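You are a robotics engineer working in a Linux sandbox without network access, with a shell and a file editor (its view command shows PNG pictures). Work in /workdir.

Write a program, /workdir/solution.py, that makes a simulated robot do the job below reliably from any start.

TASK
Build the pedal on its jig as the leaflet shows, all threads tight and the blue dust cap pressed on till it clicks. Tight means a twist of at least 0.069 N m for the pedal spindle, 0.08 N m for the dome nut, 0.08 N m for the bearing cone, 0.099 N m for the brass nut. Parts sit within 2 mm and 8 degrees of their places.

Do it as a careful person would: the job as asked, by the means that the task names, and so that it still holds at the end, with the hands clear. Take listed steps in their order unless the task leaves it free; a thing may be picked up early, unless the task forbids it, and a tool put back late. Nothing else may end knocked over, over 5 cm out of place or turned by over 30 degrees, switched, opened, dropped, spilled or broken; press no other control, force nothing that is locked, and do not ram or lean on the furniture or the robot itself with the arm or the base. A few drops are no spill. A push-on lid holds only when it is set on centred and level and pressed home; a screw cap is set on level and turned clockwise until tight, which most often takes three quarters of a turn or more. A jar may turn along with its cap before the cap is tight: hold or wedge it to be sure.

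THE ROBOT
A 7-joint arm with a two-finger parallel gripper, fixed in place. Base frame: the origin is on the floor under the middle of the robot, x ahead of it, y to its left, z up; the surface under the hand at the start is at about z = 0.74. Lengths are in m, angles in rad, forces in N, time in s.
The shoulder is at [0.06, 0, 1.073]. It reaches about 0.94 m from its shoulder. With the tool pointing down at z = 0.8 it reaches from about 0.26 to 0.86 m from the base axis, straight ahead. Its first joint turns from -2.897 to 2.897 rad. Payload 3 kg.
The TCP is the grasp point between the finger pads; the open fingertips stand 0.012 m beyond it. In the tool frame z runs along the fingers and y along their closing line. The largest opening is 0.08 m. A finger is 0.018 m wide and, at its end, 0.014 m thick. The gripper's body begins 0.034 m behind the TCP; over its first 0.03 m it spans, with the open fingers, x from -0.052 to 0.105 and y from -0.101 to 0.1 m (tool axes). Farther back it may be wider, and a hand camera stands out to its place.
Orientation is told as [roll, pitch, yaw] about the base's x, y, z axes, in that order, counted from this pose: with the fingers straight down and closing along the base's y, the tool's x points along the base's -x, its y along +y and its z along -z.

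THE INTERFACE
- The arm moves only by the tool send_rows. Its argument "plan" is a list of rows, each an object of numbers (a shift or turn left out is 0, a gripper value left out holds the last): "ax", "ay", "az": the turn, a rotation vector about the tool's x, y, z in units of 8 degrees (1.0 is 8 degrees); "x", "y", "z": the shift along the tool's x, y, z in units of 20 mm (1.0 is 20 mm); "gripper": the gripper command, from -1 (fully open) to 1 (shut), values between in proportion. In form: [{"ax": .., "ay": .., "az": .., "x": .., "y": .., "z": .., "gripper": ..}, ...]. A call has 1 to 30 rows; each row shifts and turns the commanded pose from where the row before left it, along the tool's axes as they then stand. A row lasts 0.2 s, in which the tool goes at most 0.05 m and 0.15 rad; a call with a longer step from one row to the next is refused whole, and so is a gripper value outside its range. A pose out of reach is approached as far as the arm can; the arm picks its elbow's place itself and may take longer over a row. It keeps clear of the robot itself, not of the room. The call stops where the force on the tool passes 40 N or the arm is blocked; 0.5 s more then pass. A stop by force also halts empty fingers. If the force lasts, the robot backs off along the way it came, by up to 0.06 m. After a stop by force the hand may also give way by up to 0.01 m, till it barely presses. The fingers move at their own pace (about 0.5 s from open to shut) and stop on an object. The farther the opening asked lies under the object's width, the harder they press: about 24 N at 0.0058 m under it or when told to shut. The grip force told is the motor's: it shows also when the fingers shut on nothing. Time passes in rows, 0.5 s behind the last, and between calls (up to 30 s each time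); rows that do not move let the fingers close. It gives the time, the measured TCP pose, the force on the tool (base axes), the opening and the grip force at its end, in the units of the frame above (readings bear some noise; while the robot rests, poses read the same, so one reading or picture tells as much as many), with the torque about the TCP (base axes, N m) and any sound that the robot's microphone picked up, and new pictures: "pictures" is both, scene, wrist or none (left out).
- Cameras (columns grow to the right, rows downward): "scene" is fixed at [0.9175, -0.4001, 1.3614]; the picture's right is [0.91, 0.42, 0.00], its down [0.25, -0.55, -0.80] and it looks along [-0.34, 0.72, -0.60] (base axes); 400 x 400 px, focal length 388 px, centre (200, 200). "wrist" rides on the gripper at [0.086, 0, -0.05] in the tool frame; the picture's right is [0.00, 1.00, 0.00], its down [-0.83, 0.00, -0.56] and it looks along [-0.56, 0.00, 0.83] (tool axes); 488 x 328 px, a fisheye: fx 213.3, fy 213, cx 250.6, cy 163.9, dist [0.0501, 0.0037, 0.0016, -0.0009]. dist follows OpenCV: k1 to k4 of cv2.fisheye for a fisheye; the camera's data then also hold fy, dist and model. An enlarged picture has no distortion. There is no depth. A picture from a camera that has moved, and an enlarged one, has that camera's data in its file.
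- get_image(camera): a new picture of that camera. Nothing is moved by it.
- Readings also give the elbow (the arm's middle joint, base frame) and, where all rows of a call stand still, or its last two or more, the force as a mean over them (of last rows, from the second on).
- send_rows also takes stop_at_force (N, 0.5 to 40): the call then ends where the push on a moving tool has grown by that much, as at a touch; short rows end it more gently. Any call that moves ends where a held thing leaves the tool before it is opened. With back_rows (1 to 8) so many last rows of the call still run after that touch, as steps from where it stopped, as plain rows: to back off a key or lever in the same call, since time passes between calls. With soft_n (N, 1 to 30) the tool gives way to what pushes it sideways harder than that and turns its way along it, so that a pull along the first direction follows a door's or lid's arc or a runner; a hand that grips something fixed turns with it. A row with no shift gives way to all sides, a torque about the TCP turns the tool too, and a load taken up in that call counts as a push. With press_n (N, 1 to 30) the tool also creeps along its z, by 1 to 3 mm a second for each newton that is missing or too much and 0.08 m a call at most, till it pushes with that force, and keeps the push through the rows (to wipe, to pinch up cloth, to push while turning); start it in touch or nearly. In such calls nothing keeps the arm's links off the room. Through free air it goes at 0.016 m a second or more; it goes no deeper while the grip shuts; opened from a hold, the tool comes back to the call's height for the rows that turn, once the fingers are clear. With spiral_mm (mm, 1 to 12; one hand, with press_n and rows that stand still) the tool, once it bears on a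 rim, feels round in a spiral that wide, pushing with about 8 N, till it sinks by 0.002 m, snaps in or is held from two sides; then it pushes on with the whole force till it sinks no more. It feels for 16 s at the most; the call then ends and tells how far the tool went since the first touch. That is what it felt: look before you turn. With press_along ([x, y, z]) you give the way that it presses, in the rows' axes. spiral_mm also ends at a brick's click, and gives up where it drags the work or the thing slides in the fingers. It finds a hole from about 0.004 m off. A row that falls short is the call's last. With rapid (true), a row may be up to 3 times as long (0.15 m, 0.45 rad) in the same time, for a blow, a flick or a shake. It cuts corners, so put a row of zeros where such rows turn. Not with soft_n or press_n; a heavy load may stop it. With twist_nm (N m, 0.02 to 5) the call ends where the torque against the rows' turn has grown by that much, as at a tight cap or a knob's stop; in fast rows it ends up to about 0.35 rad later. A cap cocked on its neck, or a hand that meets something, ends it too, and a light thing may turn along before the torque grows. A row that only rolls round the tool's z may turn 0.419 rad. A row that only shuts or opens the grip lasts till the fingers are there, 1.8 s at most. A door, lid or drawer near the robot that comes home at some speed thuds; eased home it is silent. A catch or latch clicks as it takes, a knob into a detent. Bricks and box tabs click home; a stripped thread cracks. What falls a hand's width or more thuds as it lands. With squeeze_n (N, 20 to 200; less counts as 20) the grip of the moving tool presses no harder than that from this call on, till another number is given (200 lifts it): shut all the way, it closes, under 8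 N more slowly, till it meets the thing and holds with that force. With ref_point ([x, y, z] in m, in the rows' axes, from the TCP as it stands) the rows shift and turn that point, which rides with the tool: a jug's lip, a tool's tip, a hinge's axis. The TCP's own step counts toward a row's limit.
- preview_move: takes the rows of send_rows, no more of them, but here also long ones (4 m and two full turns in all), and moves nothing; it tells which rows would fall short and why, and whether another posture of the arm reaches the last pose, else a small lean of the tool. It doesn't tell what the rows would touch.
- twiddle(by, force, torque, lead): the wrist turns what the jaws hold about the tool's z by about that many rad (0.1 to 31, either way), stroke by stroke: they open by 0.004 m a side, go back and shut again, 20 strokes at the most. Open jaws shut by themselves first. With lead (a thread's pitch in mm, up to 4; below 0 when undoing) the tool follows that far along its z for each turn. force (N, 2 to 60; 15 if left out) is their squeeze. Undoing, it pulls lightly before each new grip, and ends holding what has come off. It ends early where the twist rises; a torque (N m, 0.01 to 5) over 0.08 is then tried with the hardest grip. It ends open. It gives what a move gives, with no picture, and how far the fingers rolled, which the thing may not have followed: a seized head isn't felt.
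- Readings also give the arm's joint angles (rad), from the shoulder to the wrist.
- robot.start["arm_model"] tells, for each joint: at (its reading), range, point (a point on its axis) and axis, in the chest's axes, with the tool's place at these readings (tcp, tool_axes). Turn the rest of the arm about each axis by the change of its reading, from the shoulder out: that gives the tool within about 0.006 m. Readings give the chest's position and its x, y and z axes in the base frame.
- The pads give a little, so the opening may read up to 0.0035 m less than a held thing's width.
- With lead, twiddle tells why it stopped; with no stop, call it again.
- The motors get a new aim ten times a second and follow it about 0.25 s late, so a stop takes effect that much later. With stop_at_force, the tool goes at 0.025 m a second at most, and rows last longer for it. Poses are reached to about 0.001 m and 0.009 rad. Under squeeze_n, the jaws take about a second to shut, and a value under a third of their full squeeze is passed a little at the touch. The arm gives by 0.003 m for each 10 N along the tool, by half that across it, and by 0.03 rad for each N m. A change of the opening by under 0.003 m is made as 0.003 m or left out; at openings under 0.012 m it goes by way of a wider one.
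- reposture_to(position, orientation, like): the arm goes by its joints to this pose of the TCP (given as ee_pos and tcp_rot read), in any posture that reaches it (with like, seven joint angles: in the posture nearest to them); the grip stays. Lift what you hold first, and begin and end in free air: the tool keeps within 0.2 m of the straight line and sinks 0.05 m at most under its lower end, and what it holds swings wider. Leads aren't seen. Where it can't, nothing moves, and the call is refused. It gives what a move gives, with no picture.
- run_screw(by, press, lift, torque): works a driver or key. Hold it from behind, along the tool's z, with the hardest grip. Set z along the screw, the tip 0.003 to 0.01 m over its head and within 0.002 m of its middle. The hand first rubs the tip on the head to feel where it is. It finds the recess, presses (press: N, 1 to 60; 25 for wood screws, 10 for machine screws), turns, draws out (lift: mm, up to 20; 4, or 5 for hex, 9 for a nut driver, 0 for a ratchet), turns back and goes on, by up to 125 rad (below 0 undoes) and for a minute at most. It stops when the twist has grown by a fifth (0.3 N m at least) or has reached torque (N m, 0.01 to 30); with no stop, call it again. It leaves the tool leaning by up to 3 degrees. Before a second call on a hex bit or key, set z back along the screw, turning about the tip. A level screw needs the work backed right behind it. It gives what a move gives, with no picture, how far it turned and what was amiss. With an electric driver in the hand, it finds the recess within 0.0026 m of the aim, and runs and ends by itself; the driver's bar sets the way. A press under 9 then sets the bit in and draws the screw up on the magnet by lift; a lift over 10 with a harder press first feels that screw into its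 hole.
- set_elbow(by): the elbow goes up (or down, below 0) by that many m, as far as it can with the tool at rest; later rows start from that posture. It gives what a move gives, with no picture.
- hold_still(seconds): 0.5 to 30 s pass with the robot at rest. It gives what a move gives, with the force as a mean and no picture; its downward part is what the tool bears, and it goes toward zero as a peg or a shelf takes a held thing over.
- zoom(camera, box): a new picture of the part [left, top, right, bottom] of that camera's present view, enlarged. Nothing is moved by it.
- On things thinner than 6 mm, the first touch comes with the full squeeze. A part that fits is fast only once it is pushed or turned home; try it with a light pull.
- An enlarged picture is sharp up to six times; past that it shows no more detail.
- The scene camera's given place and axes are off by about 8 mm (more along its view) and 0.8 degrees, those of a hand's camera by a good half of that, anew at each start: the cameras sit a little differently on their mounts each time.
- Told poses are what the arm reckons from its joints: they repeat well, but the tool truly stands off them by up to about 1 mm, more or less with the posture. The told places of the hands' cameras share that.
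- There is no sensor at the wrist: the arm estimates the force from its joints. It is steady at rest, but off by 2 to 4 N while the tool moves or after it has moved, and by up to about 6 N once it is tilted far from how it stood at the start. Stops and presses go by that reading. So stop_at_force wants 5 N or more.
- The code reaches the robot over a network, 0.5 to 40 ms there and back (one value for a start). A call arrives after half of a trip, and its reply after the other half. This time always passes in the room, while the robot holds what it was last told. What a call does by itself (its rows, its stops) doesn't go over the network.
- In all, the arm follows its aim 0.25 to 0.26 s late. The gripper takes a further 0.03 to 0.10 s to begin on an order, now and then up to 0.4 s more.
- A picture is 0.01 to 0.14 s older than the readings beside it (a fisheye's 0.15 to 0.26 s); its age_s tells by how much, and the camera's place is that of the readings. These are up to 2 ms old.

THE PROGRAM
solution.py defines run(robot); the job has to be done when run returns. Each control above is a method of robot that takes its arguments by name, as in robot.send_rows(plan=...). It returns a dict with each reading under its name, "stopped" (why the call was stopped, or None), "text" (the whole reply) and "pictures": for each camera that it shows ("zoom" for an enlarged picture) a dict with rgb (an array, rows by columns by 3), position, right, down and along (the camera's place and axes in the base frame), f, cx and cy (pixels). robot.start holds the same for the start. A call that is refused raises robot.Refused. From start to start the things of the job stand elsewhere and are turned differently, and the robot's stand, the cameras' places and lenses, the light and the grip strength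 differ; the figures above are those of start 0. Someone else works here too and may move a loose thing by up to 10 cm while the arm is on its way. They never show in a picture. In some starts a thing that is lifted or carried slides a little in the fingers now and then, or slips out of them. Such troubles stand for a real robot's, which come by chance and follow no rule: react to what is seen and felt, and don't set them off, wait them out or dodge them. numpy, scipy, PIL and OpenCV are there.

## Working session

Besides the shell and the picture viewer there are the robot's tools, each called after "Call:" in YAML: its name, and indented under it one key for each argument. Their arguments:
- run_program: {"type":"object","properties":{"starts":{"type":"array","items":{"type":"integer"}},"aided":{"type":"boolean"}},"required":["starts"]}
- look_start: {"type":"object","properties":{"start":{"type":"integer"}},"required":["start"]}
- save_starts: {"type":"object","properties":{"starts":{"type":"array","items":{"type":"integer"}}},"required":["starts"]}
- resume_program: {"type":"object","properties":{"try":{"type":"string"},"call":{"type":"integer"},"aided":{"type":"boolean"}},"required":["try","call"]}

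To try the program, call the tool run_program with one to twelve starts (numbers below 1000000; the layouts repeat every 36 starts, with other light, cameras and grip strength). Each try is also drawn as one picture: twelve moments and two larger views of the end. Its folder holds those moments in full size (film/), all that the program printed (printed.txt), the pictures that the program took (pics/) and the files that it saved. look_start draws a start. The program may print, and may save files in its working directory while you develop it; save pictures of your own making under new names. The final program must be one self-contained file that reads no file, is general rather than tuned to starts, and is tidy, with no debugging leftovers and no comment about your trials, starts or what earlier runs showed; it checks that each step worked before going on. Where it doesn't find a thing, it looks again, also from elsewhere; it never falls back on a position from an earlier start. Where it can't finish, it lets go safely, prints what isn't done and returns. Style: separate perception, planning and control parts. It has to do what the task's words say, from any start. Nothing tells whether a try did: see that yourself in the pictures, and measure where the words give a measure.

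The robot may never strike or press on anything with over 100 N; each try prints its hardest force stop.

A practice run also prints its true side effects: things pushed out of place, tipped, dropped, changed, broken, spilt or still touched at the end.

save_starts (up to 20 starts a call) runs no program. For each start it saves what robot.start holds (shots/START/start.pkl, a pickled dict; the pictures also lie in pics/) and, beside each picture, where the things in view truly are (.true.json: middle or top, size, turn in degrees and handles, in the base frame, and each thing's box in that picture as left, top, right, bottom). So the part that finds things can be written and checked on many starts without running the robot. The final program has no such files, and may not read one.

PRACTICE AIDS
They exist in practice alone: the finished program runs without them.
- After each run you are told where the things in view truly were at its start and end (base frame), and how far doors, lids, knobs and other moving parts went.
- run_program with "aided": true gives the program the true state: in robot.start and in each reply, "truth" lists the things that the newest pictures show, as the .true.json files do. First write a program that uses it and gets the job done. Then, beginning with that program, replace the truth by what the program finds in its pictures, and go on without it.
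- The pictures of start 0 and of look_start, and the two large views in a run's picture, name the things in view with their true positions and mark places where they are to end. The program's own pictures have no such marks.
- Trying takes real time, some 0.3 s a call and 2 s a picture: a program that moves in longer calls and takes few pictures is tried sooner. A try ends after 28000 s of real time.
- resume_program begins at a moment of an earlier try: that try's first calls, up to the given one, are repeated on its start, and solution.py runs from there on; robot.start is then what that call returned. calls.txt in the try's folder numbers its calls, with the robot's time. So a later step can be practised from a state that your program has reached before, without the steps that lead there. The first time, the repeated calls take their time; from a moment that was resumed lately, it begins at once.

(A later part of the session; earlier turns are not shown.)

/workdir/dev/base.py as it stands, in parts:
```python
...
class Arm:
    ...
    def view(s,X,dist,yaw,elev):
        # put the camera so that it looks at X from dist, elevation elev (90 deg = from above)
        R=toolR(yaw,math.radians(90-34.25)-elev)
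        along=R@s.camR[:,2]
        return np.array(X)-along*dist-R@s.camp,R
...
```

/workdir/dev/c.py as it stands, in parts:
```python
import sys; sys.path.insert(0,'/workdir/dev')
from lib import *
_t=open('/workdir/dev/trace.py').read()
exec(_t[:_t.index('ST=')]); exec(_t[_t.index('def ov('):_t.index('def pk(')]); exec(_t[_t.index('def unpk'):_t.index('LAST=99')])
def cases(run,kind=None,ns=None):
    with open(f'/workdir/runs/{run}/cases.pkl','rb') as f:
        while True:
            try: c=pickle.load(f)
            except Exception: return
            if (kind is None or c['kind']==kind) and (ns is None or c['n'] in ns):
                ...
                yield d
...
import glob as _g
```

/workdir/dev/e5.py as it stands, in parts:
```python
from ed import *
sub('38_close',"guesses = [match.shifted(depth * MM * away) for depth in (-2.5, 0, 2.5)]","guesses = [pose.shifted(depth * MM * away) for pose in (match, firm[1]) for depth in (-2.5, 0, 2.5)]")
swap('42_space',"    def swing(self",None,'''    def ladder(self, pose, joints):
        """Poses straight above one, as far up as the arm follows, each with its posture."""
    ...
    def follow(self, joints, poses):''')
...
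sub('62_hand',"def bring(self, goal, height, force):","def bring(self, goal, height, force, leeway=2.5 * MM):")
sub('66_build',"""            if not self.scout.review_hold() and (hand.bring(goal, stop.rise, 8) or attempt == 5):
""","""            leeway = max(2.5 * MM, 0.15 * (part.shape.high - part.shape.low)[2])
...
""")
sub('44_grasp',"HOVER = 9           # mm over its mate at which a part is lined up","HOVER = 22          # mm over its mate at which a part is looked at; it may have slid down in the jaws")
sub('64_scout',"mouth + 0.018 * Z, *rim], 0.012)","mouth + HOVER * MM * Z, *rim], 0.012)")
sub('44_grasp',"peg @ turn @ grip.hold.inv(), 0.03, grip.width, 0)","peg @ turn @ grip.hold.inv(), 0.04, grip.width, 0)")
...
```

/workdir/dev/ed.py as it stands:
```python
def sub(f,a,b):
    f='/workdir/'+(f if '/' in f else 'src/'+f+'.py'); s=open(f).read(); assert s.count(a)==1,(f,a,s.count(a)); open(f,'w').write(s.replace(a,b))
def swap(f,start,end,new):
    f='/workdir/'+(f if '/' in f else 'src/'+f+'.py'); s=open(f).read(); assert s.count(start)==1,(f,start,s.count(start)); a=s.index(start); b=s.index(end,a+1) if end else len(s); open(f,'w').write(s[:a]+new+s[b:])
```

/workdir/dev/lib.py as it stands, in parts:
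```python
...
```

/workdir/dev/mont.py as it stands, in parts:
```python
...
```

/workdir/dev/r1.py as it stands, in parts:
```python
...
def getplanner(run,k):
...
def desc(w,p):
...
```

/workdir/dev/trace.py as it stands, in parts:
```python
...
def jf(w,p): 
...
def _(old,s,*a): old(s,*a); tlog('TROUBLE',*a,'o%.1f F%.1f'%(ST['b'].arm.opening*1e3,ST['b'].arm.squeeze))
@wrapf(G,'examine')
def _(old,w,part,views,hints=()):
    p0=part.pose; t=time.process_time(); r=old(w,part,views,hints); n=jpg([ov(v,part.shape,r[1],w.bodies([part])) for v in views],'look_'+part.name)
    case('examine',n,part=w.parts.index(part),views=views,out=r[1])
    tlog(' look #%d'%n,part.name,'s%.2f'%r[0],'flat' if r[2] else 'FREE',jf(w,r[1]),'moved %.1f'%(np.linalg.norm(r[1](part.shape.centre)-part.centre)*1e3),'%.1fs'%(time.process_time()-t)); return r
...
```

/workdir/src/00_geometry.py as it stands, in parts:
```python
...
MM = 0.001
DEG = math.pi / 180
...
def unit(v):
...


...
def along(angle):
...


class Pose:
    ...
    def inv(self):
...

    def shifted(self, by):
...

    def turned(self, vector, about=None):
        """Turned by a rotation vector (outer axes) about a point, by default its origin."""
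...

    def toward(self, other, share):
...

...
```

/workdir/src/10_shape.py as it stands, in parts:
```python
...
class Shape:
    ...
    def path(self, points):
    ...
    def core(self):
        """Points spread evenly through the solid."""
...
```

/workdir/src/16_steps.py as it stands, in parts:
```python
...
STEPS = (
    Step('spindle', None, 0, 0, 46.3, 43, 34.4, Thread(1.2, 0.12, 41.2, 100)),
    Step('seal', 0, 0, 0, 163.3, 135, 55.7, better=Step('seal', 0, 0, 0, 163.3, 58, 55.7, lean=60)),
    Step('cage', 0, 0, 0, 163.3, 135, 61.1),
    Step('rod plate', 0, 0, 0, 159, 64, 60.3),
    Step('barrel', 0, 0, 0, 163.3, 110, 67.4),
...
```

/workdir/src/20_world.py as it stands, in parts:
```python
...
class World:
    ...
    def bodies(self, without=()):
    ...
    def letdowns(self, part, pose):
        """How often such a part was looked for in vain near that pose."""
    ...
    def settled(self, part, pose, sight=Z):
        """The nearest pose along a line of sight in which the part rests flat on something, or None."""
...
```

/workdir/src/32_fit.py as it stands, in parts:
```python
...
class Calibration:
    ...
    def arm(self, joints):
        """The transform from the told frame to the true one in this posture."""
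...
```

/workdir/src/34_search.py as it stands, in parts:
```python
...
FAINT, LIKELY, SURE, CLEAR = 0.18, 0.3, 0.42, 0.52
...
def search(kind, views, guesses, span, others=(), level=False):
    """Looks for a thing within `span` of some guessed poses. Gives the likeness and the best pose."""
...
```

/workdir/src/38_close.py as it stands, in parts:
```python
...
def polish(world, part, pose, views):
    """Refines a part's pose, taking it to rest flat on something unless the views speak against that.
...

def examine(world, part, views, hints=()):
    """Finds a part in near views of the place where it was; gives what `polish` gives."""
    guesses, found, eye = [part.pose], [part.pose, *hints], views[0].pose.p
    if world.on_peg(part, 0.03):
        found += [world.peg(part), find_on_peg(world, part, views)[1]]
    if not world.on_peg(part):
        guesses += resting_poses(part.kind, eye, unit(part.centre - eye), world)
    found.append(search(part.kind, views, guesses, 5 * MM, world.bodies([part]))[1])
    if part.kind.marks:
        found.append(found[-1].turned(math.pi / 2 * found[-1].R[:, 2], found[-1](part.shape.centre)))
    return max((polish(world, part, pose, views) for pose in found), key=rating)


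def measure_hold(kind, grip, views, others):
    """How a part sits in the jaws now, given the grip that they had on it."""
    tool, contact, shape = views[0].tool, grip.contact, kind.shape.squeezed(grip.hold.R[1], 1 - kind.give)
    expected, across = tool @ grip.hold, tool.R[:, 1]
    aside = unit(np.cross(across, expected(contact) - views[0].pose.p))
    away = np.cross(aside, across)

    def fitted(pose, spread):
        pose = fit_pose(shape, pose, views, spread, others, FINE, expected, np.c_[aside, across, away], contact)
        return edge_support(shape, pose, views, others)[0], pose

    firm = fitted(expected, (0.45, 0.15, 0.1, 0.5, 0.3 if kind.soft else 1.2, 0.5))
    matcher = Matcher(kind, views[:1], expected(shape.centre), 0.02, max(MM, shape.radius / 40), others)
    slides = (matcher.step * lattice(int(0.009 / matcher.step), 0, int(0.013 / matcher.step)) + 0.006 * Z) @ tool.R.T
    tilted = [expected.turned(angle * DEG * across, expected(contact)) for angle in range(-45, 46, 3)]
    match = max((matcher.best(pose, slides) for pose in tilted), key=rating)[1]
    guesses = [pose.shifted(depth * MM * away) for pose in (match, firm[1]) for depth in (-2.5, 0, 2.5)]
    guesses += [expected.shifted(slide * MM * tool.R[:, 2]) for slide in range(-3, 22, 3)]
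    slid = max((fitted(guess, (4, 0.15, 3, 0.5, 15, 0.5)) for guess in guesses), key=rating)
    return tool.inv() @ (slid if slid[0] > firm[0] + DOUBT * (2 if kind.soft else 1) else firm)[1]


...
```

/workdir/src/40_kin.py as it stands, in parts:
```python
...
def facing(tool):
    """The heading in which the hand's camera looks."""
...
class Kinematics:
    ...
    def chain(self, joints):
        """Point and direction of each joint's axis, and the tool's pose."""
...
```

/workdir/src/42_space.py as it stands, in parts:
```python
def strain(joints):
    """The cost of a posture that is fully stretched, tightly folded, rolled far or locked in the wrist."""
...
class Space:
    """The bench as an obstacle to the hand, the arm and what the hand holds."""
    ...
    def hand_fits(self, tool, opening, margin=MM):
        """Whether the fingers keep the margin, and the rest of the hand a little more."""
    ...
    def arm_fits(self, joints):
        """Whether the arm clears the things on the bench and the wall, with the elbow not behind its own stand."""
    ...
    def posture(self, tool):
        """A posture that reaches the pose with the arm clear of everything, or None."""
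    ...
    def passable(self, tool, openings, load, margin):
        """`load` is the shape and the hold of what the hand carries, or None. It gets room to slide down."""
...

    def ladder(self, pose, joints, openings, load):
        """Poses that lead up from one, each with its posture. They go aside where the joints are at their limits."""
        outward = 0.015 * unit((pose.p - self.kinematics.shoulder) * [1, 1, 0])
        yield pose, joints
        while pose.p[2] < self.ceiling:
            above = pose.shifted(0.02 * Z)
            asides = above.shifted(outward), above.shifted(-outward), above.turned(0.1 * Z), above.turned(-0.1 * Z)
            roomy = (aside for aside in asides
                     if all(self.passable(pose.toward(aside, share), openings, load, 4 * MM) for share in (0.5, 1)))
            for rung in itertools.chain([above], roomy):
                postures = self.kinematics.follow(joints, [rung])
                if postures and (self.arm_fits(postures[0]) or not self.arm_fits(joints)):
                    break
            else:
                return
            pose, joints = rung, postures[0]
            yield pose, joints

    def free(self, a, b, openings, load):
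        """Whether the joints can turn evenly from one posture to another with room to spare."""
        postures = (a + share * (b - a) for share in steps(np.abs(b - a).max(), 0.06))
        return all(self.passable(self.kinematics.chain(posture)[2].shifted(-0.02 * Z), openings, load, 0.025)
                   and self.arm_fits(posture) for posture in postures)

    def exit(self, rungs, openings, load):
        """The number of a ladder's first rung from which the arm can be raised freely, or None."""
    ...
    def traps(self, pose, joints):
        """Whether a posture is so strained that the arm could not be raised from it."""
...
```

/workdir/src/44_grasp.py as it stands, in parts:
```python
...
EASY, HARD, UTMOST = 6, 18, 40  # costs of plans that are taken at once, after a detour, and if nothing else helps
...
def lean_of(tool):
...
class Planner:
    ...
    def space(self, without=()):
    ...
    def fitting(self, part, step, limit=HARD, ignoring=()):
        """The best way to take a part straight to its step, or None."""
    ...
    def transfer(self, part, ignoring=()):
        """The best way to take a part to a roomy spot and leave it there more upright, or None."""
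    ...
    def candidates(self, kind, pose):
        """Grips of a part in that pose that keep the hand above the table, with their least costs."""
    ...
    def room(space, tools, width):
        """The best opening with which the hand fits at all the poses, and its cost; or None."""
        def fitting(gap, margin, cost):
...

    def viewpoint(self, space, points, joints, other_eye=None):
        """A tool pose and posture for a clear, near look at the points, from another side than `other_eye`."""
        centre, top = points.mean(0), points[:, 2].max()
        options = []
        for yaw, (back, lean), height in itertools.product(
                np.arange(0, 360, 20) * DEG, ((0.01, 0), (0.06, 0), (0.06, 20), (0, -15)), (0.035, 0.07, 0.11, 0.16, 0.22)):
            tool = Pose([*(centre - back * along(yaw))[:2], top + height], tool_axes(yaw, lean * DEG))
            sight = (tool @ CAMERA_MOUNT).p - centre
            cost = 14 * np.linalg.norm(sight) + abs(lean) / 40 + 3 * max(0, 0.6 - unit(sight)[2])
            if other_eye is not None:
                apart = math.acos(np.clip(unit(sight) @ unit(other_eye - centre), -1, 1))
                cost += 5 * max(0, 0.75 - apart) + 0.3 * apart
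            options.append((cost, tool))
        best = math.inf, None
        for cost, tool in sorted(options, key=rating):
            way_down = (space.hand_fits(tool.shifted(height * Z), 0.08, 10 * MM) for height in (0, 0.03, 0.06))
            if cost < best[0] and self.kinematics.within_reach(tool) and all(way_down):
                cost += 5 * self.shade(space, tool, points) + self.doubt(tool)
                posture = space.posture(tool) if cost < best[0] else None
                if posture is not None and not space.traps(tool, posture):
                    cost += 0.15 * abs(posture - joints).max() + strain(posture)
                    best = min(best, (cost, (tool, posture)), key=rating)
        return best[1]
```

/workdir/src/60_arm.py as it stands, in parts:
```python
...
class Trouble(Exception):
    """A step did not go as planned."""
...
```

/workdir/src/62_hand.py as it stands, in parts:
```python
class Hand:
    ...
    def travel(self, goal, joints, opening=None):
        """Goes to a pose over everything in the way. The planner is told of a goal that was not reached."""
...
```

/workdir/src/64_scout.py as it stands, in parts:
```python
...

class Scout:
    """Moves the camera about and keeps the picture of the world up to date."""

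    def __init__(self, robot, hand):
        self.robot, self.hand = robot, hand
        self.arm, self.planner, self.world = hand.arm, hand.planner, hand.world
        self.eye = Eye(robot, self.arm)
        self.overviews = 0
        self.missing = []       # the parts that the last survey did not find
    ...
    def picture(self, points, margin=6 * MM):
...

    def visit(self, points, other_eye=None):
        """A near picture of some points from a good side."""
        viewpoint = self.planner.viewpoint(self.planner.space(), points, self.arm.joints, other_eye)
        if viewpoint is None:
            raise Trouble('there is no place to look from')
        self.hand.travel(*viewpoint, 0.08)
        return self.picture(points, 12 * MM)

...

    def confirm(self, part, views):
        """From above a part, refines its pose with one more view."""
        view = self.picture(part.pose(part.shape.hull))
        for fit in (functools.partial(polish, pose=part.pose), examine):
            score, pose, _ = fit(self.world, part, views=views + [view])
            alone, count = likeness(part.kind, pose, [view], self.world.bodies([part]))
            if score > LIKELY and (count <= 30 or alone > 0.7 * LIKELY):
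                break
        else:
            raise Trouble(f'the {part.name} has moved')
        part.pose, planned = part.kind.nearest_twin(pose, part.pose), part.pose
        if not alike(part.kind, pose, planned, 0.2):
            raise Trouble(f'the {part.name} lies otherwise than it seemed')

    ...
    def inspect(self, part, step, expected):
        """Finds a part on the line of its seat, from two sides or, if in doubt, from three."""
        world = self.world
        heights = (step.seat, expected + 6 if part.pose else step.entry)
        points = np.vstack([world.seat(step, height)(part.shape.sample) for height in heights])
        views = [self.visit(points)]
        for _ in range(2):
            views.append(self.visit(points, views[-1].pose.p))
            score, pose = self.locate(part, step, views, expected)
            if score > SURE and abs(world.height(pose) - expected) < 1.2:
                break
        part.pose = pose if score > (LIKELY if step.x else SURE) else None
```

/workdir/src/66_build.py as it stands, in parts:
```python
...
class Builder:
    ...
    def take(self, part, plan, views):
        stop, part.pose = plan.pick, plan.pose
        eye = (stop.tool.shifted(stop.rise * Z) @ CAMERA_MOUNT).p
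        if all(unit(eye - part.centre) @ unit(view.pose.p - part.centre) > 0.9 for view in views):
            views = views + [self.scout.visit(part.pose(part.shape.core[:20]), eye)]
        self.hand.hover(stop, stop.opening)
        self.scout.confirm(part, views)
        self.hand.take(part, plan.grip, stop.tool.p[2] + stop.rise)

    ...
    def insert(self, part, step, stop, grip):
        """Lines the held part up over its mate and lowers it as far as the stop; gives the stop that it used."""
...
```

View /workdir/m.png

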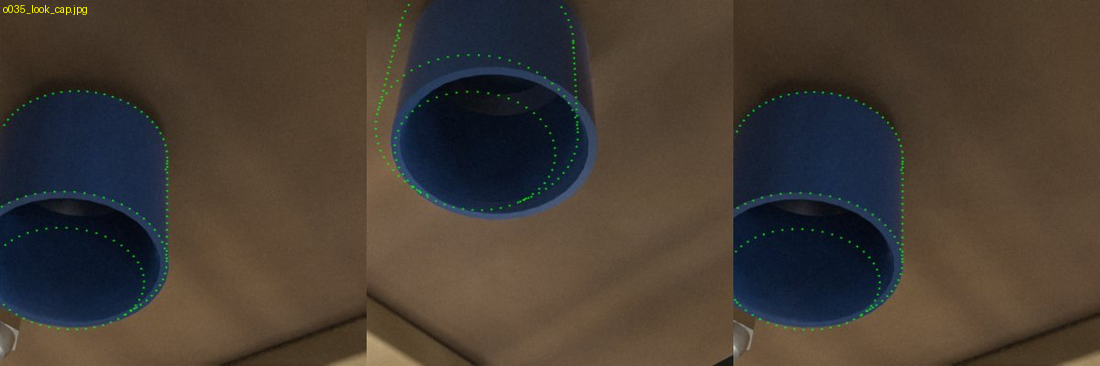

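```bash
cd /workdir/dev; python - <<'EOF'
from ed import *
sub('38_close',"search(part.kind, views, guesses, 5 * MM, world.bodies([part]))","search(part.kind, views, guesses, (5 + 7 * doubts) * MM, world.bodies([part]))")
sub('38_close','''def examine(world, part, views, hints=()):
    """Finds a part in near views of the place where it was; gives what `polish` gives."""''','''def examine(world, part, views, hints=(), doubts=0):
    """Finds a part in near views of the place where it was, farther off with each doubt; gives what `polish` gives."""''')
swap('64_scout','    def visit(','    def confirm(','''    def visit(self, points, other_eyes=(), margin=12 * MM):
        """A near picture of some points from a good side."""
        viewpoint = self.planner.viewpoint(self.planner.space(), points, self.arm.joints, other_eyes)
        if viewpoint is None:
            raise Trouble('there is no place to look from')
        self.hand.travel(*viewpoint, 0.08)
        return self.picture(points, margin)

    def look_at(self, part):
        """Takes a part's pose anew from near views, and gives those."""
        views, hints, doubts, points = [], [], 0, part.pose(part.shape.sample)
        enough = SURE if self.world.letdowns(part, part.pose) else CLEAR
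        while len(views) < 3:
            views.append(self.visit(points, eyes(views), (12 + 10 * doubts) * MM))
            score, pose, flat = examine(self.world, part, views, hints, doubts)
            hints.append(pose)
            doubtful = score < enough or np.linalg.norm(pose(part.shape.centre) - part.centre) > (8 + 7 * doubts) * MM
            if score > enough and len(views) == 3 or not doubtful and (flat or len(views) > 1):
                part.pose = pose
                return views
            doubts += doubtful
        self.world.mirages.append((part.kind, part.centre))
        part.pose = None
        raise Trouble(f'the {part.name} was not found')

''')
sub('64_scout',"self.visit(points, views[-1].pose.p))\n            score, pose = self.locate","self.visit(points, eyes(views)))\n            score, pose = self.locate")
sub('64_scout','class Scout:','''def eyes(views):
    return [view.pose.p for view in views]


class Scout:''')
sub('66_build',"part.shape.core[:20]), eye)","part.shape.core[:20]), [eye])")
sub('44_grasp','''    def viewpoint(self, space, points, joints, other_eye=None):
        """A tool pose and posture for a clear, near look at the points, from another side than `other_eye`."""''','''    def viewpoint(self, space, points, joints, other_eyes=()):
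        """A tool pose and posture for a clear, near look at the points, from another side than the other eyes."""''')
sub('44_grasp',"            if other_eye is not None:","            for other_eye in other_eyes:")
sub('dev/trace.py',"def _(old,w,part,views,hints=()):\n    p0=part.pose; t=time.process_time(); r=old(w,part,views,hints)","def _(old,w,part,views,*a):\n    p0=part.pose; t=time.process_time(); r=old(w,part,views,*a)")
EOF
cat > /tmp/t2.py <<'EOF'
import sys; sys.path.insert(0,'/workdir/dev')
from c import *
for c in itertools.chain(cases('039_start224',ns=[34,35]),cases('039_start218',ns=[20,21])):
    t=time.time(); r=examine(c['w'],c['part'],c['views'],(),len(c['views'])-1); print(c['n'],'%.2f'%r[0],jf(c['w'],r[1]),r[2],time.time()-t)
for c in itertools.islice((c for c in cases('039_start224','examine') if c['part'].name in ('block','rod plate')),3):
    t=time.time(); r=examine(c['w'],c['part'],c['views'],(),2); print(c['n'],'%.2f'%r[0],jf(c['w'],r[1]),r[2],time.time()-t)
EOF
python /tmp/t2.py;  for s in 224 229 216; do grep -B7 -A3 "TROUBLE.*\(block\|nut\) slipped" ../runs/039_start$s/log.txt | cut -c1-190 ; echo; done; grep -m3 -A12 "plan transfer block" ../runs/038_start187/log.txt | cut -c1-150 | grep "plan\|TROUB\|look"
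```

```text
34 0.67 (-54.6 -122.0 4.3 y44.8 t0.1) False 0.8441162109375
35 0.89 (-54.6 -121.9 28.4 y-135.2 t179.9) True 1.301731824874878
20 0.77 (5.8 -43.8 5.9 y104.0 t89.9) True 0.5990049839019775
21 0.75 (5.7 -44.1 5.9 y75.8 t90.0) True 1.206021785736084
2 0.88 (-25.3 -77.9 18.2 y-19.5 t100.4) True 0.8512237071990967
7 0.85 (-400.9 -126.8 18.0 y100.0 t100.3) True 0.6869499683380127
8 0.75 (82.0 -188.6 0.1 y112.2 t0.1) True 1.3018605709075928
 125  90  plan transfer rod plate c22.0 w66 pad[0 8] pick f-170 l0 o76 > f162 l0 z18 o76 3.4s
 134  93  look #8 block s0.74 flat (82.0 -188.6 0.1 y112.3 t0.1) moved 1.0 1.1s
 134  93  plan transfer block c0.0 w25 pad[0 4] pick f112 l0 o35 > f77 l0 z0 o35 4.5s
 147  99  conf #9 s0.73 alone 0.64/215 flat (81.3 -188.3 -0.2 y112.2 t0.1) d [-0.3  0.6 -0.3]
 149 101  align 2 [ 0.2 -0.1 -0.2] 0.3deg
 155 105  took o25.2/25.4 F22 off [0.5 0.  0.6]
 156 106   * send_rows z94.2 F [-0.4, -1.0, -3.7] o0.0 stopped in row 6: the held thing left the tool; the commanded pose is now the measured one
 156 106 TROUBLE the block slipped out of the jaws o0.0 F16.9
 168 130 survey #10 4.1s rod plate (-400.9 -126.5 17.8 y99.7 t100.5); cap (68.3 -99.8 28.7 y-135.0 t178.2); block (150.6 -195.8 10.1 y140.1 t90.0); block (20.0 -131.7 -0.7 y108.1 t0.2); dome
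 168 130 awkward ['rod plate', 'block', 'dome nut', 'cap']
 183 133  look #11 rod plate s0.86 flat (-400.7 -126.5 18.1 y99.9 t100.3) moved 0.5 0.7s

 644 376  line #44 barrel s0.80 (0.0 -0.5 67.4 y0.0 t0.0) exp 67.4 1.1s
 644 376 == STEP 5 block real 865 cpu 107
 649 379  look #45 block s0.78 flat (36.5 -100.7 -0.1 y18.6 t0.2) moved 0.3 1.0s
 649 379  plan fitting block c5.3 w29 pad[0 8] pick f108 l0 o39 > f89 l0 z108 o37 1.1s
 665 385  conf #46 s0.75 alone 0.65/333 flat (36.5 -100.6 -0.3 y19.0 t0.2) d [ 0.   0.2 -0.3]
 668 387  align 2 [-0.4  0.3 -1.1] 0.1deg
 673 391   * send_rows z92.8 F [-1.7, 0.3, -1.4] o0.0 stopped in row 3: the held thing left the tool; the commanded pose is now the measured one
 673 391 TROUBLE the block slipped out of the jaws o0.0 F16.2
 673 392 == STEP 5 block real 890 cpu 110
 681 398  seat #0 s0.63 (30.4 -0.1 146.1 y-0.1 t0.0) was (30.8 -0.2 146.1 y-0.2 t0.0)
 681 398  line #47 block s0.09 (31.0 -0.2 67.2 y0.6 t0.8) exp 67.2 1.0s

1119 609 == STEP 11 dome nut real 1727 cpu 232
1126 612  look #83 dome nut s0.76 flat (-340.5 -119.3 0.1 y-136.1 t0.1) moved 0.2 0.4s
1126 612  plan fitting dome nut c1.2 w11 pad[5 8] pick f133 l0 o21 > f-125 l0 z145 o21 0.3s
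1135 618  conf #84 s0.81 alone 0.78/194 flat (-340.5 -119.3 0.5 y-136.0 t0.2) d [ 0.1 -0.1  0.4]
1139 622  align 4 [ 0.   0.3 -0.4] 0.4deg
1144 626  took o10.3/11.0 F24 off [-0.2  0.   0. ]
1147 627   * send_rows z194.6 F [-1.6, 0.1, 0.6] o0.0 heard: thud | stopped in row 15: the held thing left the tool; the commanded pose is now the measured one
1147 627 TROUBLE the dome nut slipped out of the jaws o0.0 F18.3
1148 628 == STEP 11 dome nut real 1748 cpu 234
1154 634  seat #0 s0.71 (-29.9 2.1 146.1 y-2.8 t0.0) was (-29.3 1.9 146.1 y-2.7 t0.0)
1154 634  line #85 dome nut s0.22 (-30.1 1.9 142.3 y9.4 t0.1) exp 139.3 1.0s

 212 135  plan transfer block c2.4 w29 pad[0 4] pick f-154 l15 o39 > f-117 l15 z0 o39 3.5s
 258 160  look #7 block s0.55 FREE (-53.7 -103.4 0.0 y149.0 t0.0) moved 3.9 0.8s
 264 163  look #8 block s0.76 flat (-55.9 -101.1 -0.7 y152.5 t0.2) moved 1.3 1.6s
 269 166  look #9 dome nut s0.87 flat (22.5 -4.7 10.0 y-129.9 t0.2) moved 2.1 0.3s
 269 166  plan transfer dome nut NONE 0.8s
 269 166  plan transfer dome nut NONE 0.2s
 269 166  plan transfer dome nut NONE 0.2s
 451 299  plan transfer block c0.1 w25 pad[0 4] pick f-27 l0 o35 > f-87 l0 z0 o35 0.4s
 489 324  look #24 block s0.63 flat (-60.1 -104.0 -0.0 y92.5 t0.0) moved 0.5 0.8s
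 501 328  look #25 dome nut s0.86 flat (24.5 -76.7 5.6 y178.3 t90.1) moved 0.6 0.3s
 501 328  plan transfer dome nut NONE 0.5s
 501 328  plan transfer dome nut NONE 0.1s
 501 328  plan transfer dome nut NONE 0.2s
 501 328  plan transfer dome nut c22.3 w13 pad[0 8] pick f120 l0 o23 > f-147 l0 z6 o23 1.0s
 506 331  plan transfer block c0.0 w25 pad[0 4] pick f-87 l0 o35 > f-87 l0 z0 o35 0.2s
 532 353  look #29 block s0.72 flat (-59.7 -103.3 -0.0 y93.0 t0.1) moved 0.4 0.8s
 537 356  look #30 dome nut s0.84 flat (24.8 -76.5 5.6 y-174.6 t90.1) moved 0.3 0.3s
 537 356  plan transfer dome nut NONE 0.2s
 537 356  plan transfer dome nut NONE 0.2s
 537 356  plan transfer dome nut NONE 0.2s
 537 356  plan transfer dome nut c22.3 w13 pad[0 8] pick f120 l0 o23 > f-147 l0 z6 o23 1.1s
```

```bash
cd /workdir/dev; python - <<'EOF'
from ed import *
swap('38_close','    found.append(search(','def measure_hold','''    match = search(part.kind, views, guesses, (5 + 7 * doubts) * MM, world.bodies([part]))[1]
    found.append(match)
    if not part.kind.reversible:
        turn = math.pi / 2 * match.R[:, 2] if part.kind.marks else math.pi * unit(np.cross(match.R[:, 2], X + Z))
        found.append(world.settled(part, match.turned(turn, match(part.shape.centre))))
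    return max((polish(world, part, pose, views) for pose in filter(None, found)), key=rating)


''')
EOF
python /tmp/t2.py; cat > /tmp/t.py <<'EOF'
import sys; sys.path.insert(0,'/workdir/dev')
from r1 import *
np.set_printoptions(precision=2,suppress=True,linewidth=200)
run='039_start223'
w,pl=getplanner(run,6); c=next(cases(run,ns=[60])); w=c['w']; pl.world=w; part=c['part']; part.pose=c['out']; K=pl.kinematics
sp=pl.space([part]); alone=Space(w,K,[(part.shape,part.pose)])
n=0
for cost,pose,g in sorted(pl.candidates(part.kind,part.pose),key=rating):
    T=pose@g.hold.inv()
    if abs(g.hold(g.contact)[2]-.004)>1e-4 or g.contact[2]<.055: continue
    top=T.shifted(.028*Z); q=K.posture(top)
    print('%.1f'%cost,'w%d f%d l%d'%(g.width*1e3,facing(T)/DEG,np.sign(-T.R[2,0])*round(lean_of(T)/DEG)),sp.hand_fits(T,g.width+.004),bool(pl.room(sp,[T.shifted(h*Z) for h in (0,.03,.05,.08,.12)],g.width)),q,q is not None and (sp.arm_fits(q),sp.traps(top,q),len(list(sp.ladder(top,q,[.04],None)))))
    n+=1
    if n>45: break
EOF
python /tmp/t.py; python mont.py 1 1200 ../runs/039_start223/o001*
```

```text
34 0.92 (-54.6 -122.0 28.4 y-135.2 t179.9) True 1.4759595394134521
35 0.89 (-54.6 -121.9 28.4 y-135.2 t179.9) True 2.2662272453308105
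20 0.77 (5.8 -43.8 5.9 y104.0 t89.9) True 1.1083199977874756
21 0.75 (5.7 -44.1 5.9 y75.8 t90.0) True 1.785465955734253
2 0.88 (-25.3 -77.9 18.2 y-19.5 t100.4) True 0.7604191303253174
7 0.85 (-400.9 -126.8 18.0 y100.0 t100.3) True 0.48079776763916016
8 0.75 (82.0 -188.6 0.1 y112.2 t0.1) True 0.8910796642303467
0.0 w25 f-63 l0 False False [-0.05 -0.06  0.    2.96 -0.    0.24  1.06] (True, True, 7)
0.0 w25 f116 l0 False False [-0.05 -0.06  0.    2.96 -0.    0.24 -2.08] (True, False, 19)
0.1 w25 f-63 l-5 False False [-0.04 -0.05  0.01  2.93  0.25  0.31  0.83] (False, False, 19)
0.1 w25 f116 l5 False False [-0.04 -0.05  0.01  2.93  0.25  0.31 -2.31] (False, False, 19)
0.1 w25 f-63 l5 False False [-0.11 -0.06  0.    2.97 -0.4   0.19  1.39] (True, True, 1)
0.1 w25 f116 l-5 False False [-0.11 -0.06  0.    2.97 -0.4   0.19 -1.75] (True, True, 1)
0.3 w25 f-63 l-10 False False [-0.07 -0.04  0.02  2.89  0.4   0.4   0.68] (False, False, 19)
0.3 w25 f116 l10 False False [-0.07 -0.04  0.02  2.89  0.4   0.4  -2.46] (False, False, 19)
0.3 w25 f-63 l10 False False [-0.17 -0.05  0.02  2.95 -0.81  0.2   1.75] (True, True, 6)
0.3 w25 f116 l-10 False False [-0.17 -0.05  0.02  2.95 -0.81  0.2  -1.39] (True, True, 6)
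0.5 w25 f-63 l-15 False False [-0.1  -0.02  0.02  2.85  0.48  0.5   0.58] (False, False, 19)
0.5 w25 f116 l15 False False [-0.1  -0.02  0.02  2.85  0.48  0.5  -2.56] (False, False, 19)
0.5 w25 f-63 l15 False False [-1.2  -0.11  1.1   2.96 -0.9   0.15  1.89] (True, True, 1)
0.5 w25 f116 l-15 False False [-0.16 -0.04  0.02  2.92 -1.11  0.24 -1.1 ] (True, True, 6)
0.8 w25 f-63 l-20 False False [-0.14  0.    0.02  2.81  0.53  0.6   0.5 ] (False, False, 19)
0.8 w25 f116 l20 False False [-0.14 -0.    0.02  2.81  0.53  0.6  -2.64] (False, False, 19)
0.8 w25 f-63 l20 False False [-1.37 -0.22  1.33  2.96 -0.95  0.11  2.02] (True, True, 2)
0.8 w25 f116 l-20 False False [-0.13 -0.04  0.02  2.91 -1.3   0.3  -0.88] (True, True, 6)
1.1 w25 f-63 l-25 False False [-0.18  0.03  0.02  2.77  0.57  0.69  0.44] (False, False, 19)
1.1 w25 f116 l25 False False [-0.18  0.03  0.02  2.77  0.57  0.69 -2.7 ] (False, False, 19)
1.1 w25 f-63 l25 False False None False
1.1 w25 f116 l-25 False False [-0.04 -0.04 -0.02  2.9  -1.43  0.38 -0.72] (True, True, 6)
1.5 w25 f-63 l-30 False False [-0.22  0.06  0.02  2.72  0.59  0.79  0.4 ] (True, np.False_, 19)
1.5 w25 f116 l30 False False [-0.22  0.06  0.02  2.72  0.59  0.79 -2.74] (True, np.False_, 19)
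1.5 w28 f-153 l0 False False [ 0.29 -0.06 -0.37  2.96 -0.1   0.24 -3.59] (True, True, 7)
1.5 w28 f26 l0 False False [-0.05 -0.06  0.    2.96 -0.    0.24 -0.51] (True, True, 7)
1.5 w25 f-63 l30 False False None False
1.5 w25 f116 l-30 False False [ 0.02 -0.04 -0.02  2.89 -1.5   0.47 -0.6 ] (True, True, 6)
1.6 w28 f-153 l5 False False [-0.05 -0.05 -0.01  2.91 -0.13  0.35 -3.54] (False, False, 19)
1.6 w28 f26 l-5 False False [-0.04 -0.05 -0.01  2.91 -0.13  0.35 -0.4 ] (False, False, 19)
1.6 w28 f-153 l-5 False False [ 1.11 -0.14 -1.37  2.98 -0.58  0.15 -3.29] (True, True, 3)
1.6 w28 f26 l5 False False [-0.78 -0.07  0.86  2.98  0.59  0.15 -0.95] (True, True, 5)
1.8 w28 f-153 l10 False False [-0.02 -0.03 -0.02  2.86 -0.19  0.47 -3.47] (False, False, 19)
1.8 w28 f26 l-10 False False [-0.02 -0.03 -0.02  2.86 -0.19  0.47 -0.33] (False, False, 19)
1.8 w28 f-153 l-10 False False [ 1.3  -0.17 -1.67  2.98 -0.89  0.05 -3.1 ] (True, True, 1)
1.8 w28 f26 l10 True True [ 0.12 -0.03  0.02  2.96  0.98  0.07 -1.29] (True, True, 1)
1.9 w25 f-63 l-35 False False [-0.25  0.1   0.02  2.68  0.6   0.88  0.36] (False, np.False_, 19)
1.9 w25 f116 l35 False False [-0.25  0.1   0.02  2.68  0.6   0.88 -2.78] (False, np.False_, 19)
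1.9 w25 f-63 l35 False False None False
1.9 w25 f116 l-35 False False [ 0.09 -0.03 -0.02  2.89 -1.55  0.56 -0.5 ] (True, True, 6)
2.0 w28 f-153 l15 False False [-0.   -0.   -0.02  2.81 -0.22  0.58 -3.42] (False, False, 19)
2.0 w28 f26 l-15 False False [-0.   -0.   -0.02  2.81 -0.22  0.58 -0.28] (False, False, 19)
2.0 w28 f-153 l-15 False False [-1.37  0.14  0.9   2.93 -1.31 -0.11 -2.77] (True, True, 1)
2.0 w28 f26 l15 True True [ 0.18  0.   -0.    2.89  1.56  0.07 -1.83] (True, True, 2)
2.3 w28 f-153 l20 False False [ 0.02  0.03 -0.02  2.75 -0.24  0.69 -3.39] (True, False, 19)
2.3 w28 f26 l-20 False False [ 0.02  0.03 -0.02  2.75 -0.24  0.69 -0.25] (True, np.False_, 19)
```

View /workdir/m.png

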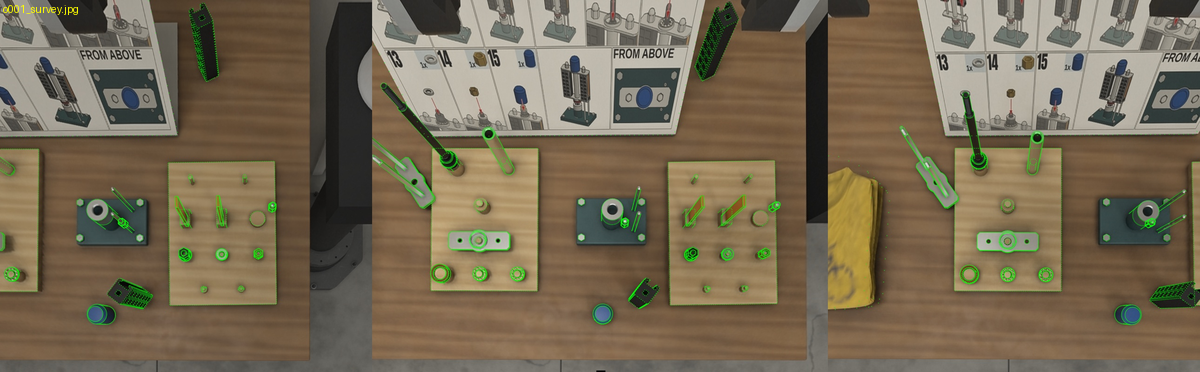

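```bash
cd /workdir/dev; python - <<'EOF'
from ed import *
swap('42_space','    def ladder(','    def free(','''    def ladder(self, pose, joints, openings, load):
        """Poses that lead up from one, each with its posture. They go aside where the joints are at their limits."""
        def rung(goal):
            postures = self.kinematics.follow(joints, [goal])
            return postures and (self.arm_fits(postures[0]) or not self.arm_fits(joints)) and (goal, postures[0])

        def easing():
            asides = [pose.shifted(0.015 * along(angle * DEG)) for angle in range(0, 360, 30)]
            asides += [pose.turned(0.08 * axis) for axis in (X, -X, Y, -Y, Z, -Z)]
            rungs = sorted(filter(None, map(rung, asides)), key=lambda aside: strain(aside[1]))
            return next(((aside, posture) for aside, posture in rungs if strain(posture) < strain(joints) - 0.002 and all(
                self.passable(pose.toward(aside, share), openings, load, 3 * MM) for share in (0.5, 1))), None)

        yield pose, joints
        while pose.p[2] < self.ceiling and (onward := rung(pose.shifted(0.02 * Z)) or easing()):
            pose, joints = onward
            yield onward

''')
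EOF
cat > /tmp/t.py <<'EOF'
import sys; sys.path.insert(0,'/workdir/dev')
from r1 import *
np.set_printoptions(precision=2,suppress=True,linewidth=200)
run='039_start223'
w,pl=getplanner(run,6); c=next(cases(run,ns=[60])); w=c['w']; pl.world=w; part=c['part']; part.pose=c['out']; K=pl.kinematics
sp=pl.space([part]); alone=Space(w,K,[(part.shape,part.pose)])
for cost,pose,g in sorted(pl.candidates(part.kind,part.pose),key=rating):
    T=pose@g.hold.inv()
    if abs(g.hold(g.contact)[2]-.004)>1e-4 or g.contact[2]<.055 or not pl.room(sp,[T.shifted(h*Z) for h in (0,.03,.05,.08,.12)],g.width): continue
    top=T.shifted(.028*Z); q=K.posture(top)
    if q is None: continue
    t=time.time(); L=list(sp.ladder(top,q,[.04],None))
    print('%.1f'%cost,'w%d f%d l%d'%(g.width*1e3,facing(T)/DEG,np.sign(-T.R[2,0])*round(lean_of(T)/DEG)),q,sp.arm_fits(q),sp.exit(L,[.04],None),len(L),L[-1][0].p,L[-1][1],'%.1f'%(time.time()-t))
t=time.time(); print(desc(w,pl.transfer(part)),time.time()-t)
t=time.time(); print(desc(w,pl.fitting(part,STEPS[6],EASY)),time.time()-t)
EOF
python /tmp/t.py
```

```text
1.8 w28 f26 l10 [ 0.12 -0.03  0.02  2.96  0.98  0.07 -1.29] True None 7 [ 0.38 -0.03  0.91] [-0.68 -0.5   0.69  2.98  0.92  0.61 -1.27] 0.1
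2.0 w28 f26 l15 [ 0.18  0.   -0.    2.89  1.56  0.07 -1.83] True None 19 [ 0.4  -0.05  0.99] [-0.93 -0.52  0.55  2.73  0.83  1.19 -1.31] 0.3
2.3 w28 f26 l20 [ 0.16  0.   -0.02  2.84  1.91  0.12 -2.23] True None 19 [ 0.42 -0.06  1.01] [-0.76 -0.54  0.43  2.73  0.76  1.04 -1.21] 0.3
2.6 w28 f26 l25 [ 0.12 -0.01 -0.04  2.84  2.12  0.19 -2.48] True None 23 [ 0.46 -0.04  1.05] [-0.56 -0.52  0.21  2.71  0.99  1.   -1.34] 0.4
3.0 w28 f26 l30 [ 0.1  -0.02 -0.08  2.86  2.24  0.28 -2.65] True None 22 [ 0.44 -0.08  1.05] [-0.4  -0.55  0.04  2.72  0.64  0.89 -1.15] 0.6
3.4 w28 f26 l35 [ 0.02 -0.04 -0.06  2.89  2.3   0.38 -2.76] True None 20 [ 0.43 -0.06  1.01] [-0.75 -0.54  0.47  2.73  0.67  0.95 -1.15] 0.5
3.9 w28 f26 l40 [-0.05 -0.05 -0.05  2.92  2.33  0.49 -2.84] True 23 24 [ 0.47 -0.05  1.07] [-0.37 -0.54  0.11  2.69  0.73  0.81 -1.12] 0.6
4.5 w28 f-153 l-45 [-0.16 -0.05  0.01  2.96  2.34  0.61  0.24] True None 13 [ 0.43 -0.07  0.91] [ 0.61 -0.4  -0.97  2.88  1.7   0.39  0.59] 0.4
4.5 w28 f26 l45 [-0.14 -0.05 -0.02  2.96  2.34  0.61 -2.91] True None 12 [ 0.43 -0.05  0.91] [ 0.68 -0.44 -1.01  2.89  1.56  0.35 -2.32] 0.3
5.8 w28 f-153 l-55 [-1.87  0.2   1.5   2.98  2.31  0.71 -0.03] True None 10 [ 0.38 -0.02  0.85] [-2.21  0.17  1.82  2.9   1.4   0.72  0.56] 0.4
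6.5 w28 f-153 l-60 [-1.83  0.33  1.33  2.98  2.25  0.74 -0.16] False None 21 [ 0.39 -0.03  1.19] [-2.46  1.14  2.52  2.56  2.75 -0.52 -0.22] 0.2
7.3 w28 f-153 l-65 [-1.81  0.42  1.2   2.98  2.17  0.8  -0.23] False None 22 [ 0.39 -0.03  1.21] [-2.47  1.19  2.53  2.56  2.77 -0.48 -0.25] 0.2
c9.4 (g1.5 p5.6 s2.3) w29 pad[0. 4.] pick f-153 l40 o39 > f-70 l40 z0.3 t0 o39 30.440707683563232
NONE 3.8152172565460205
```

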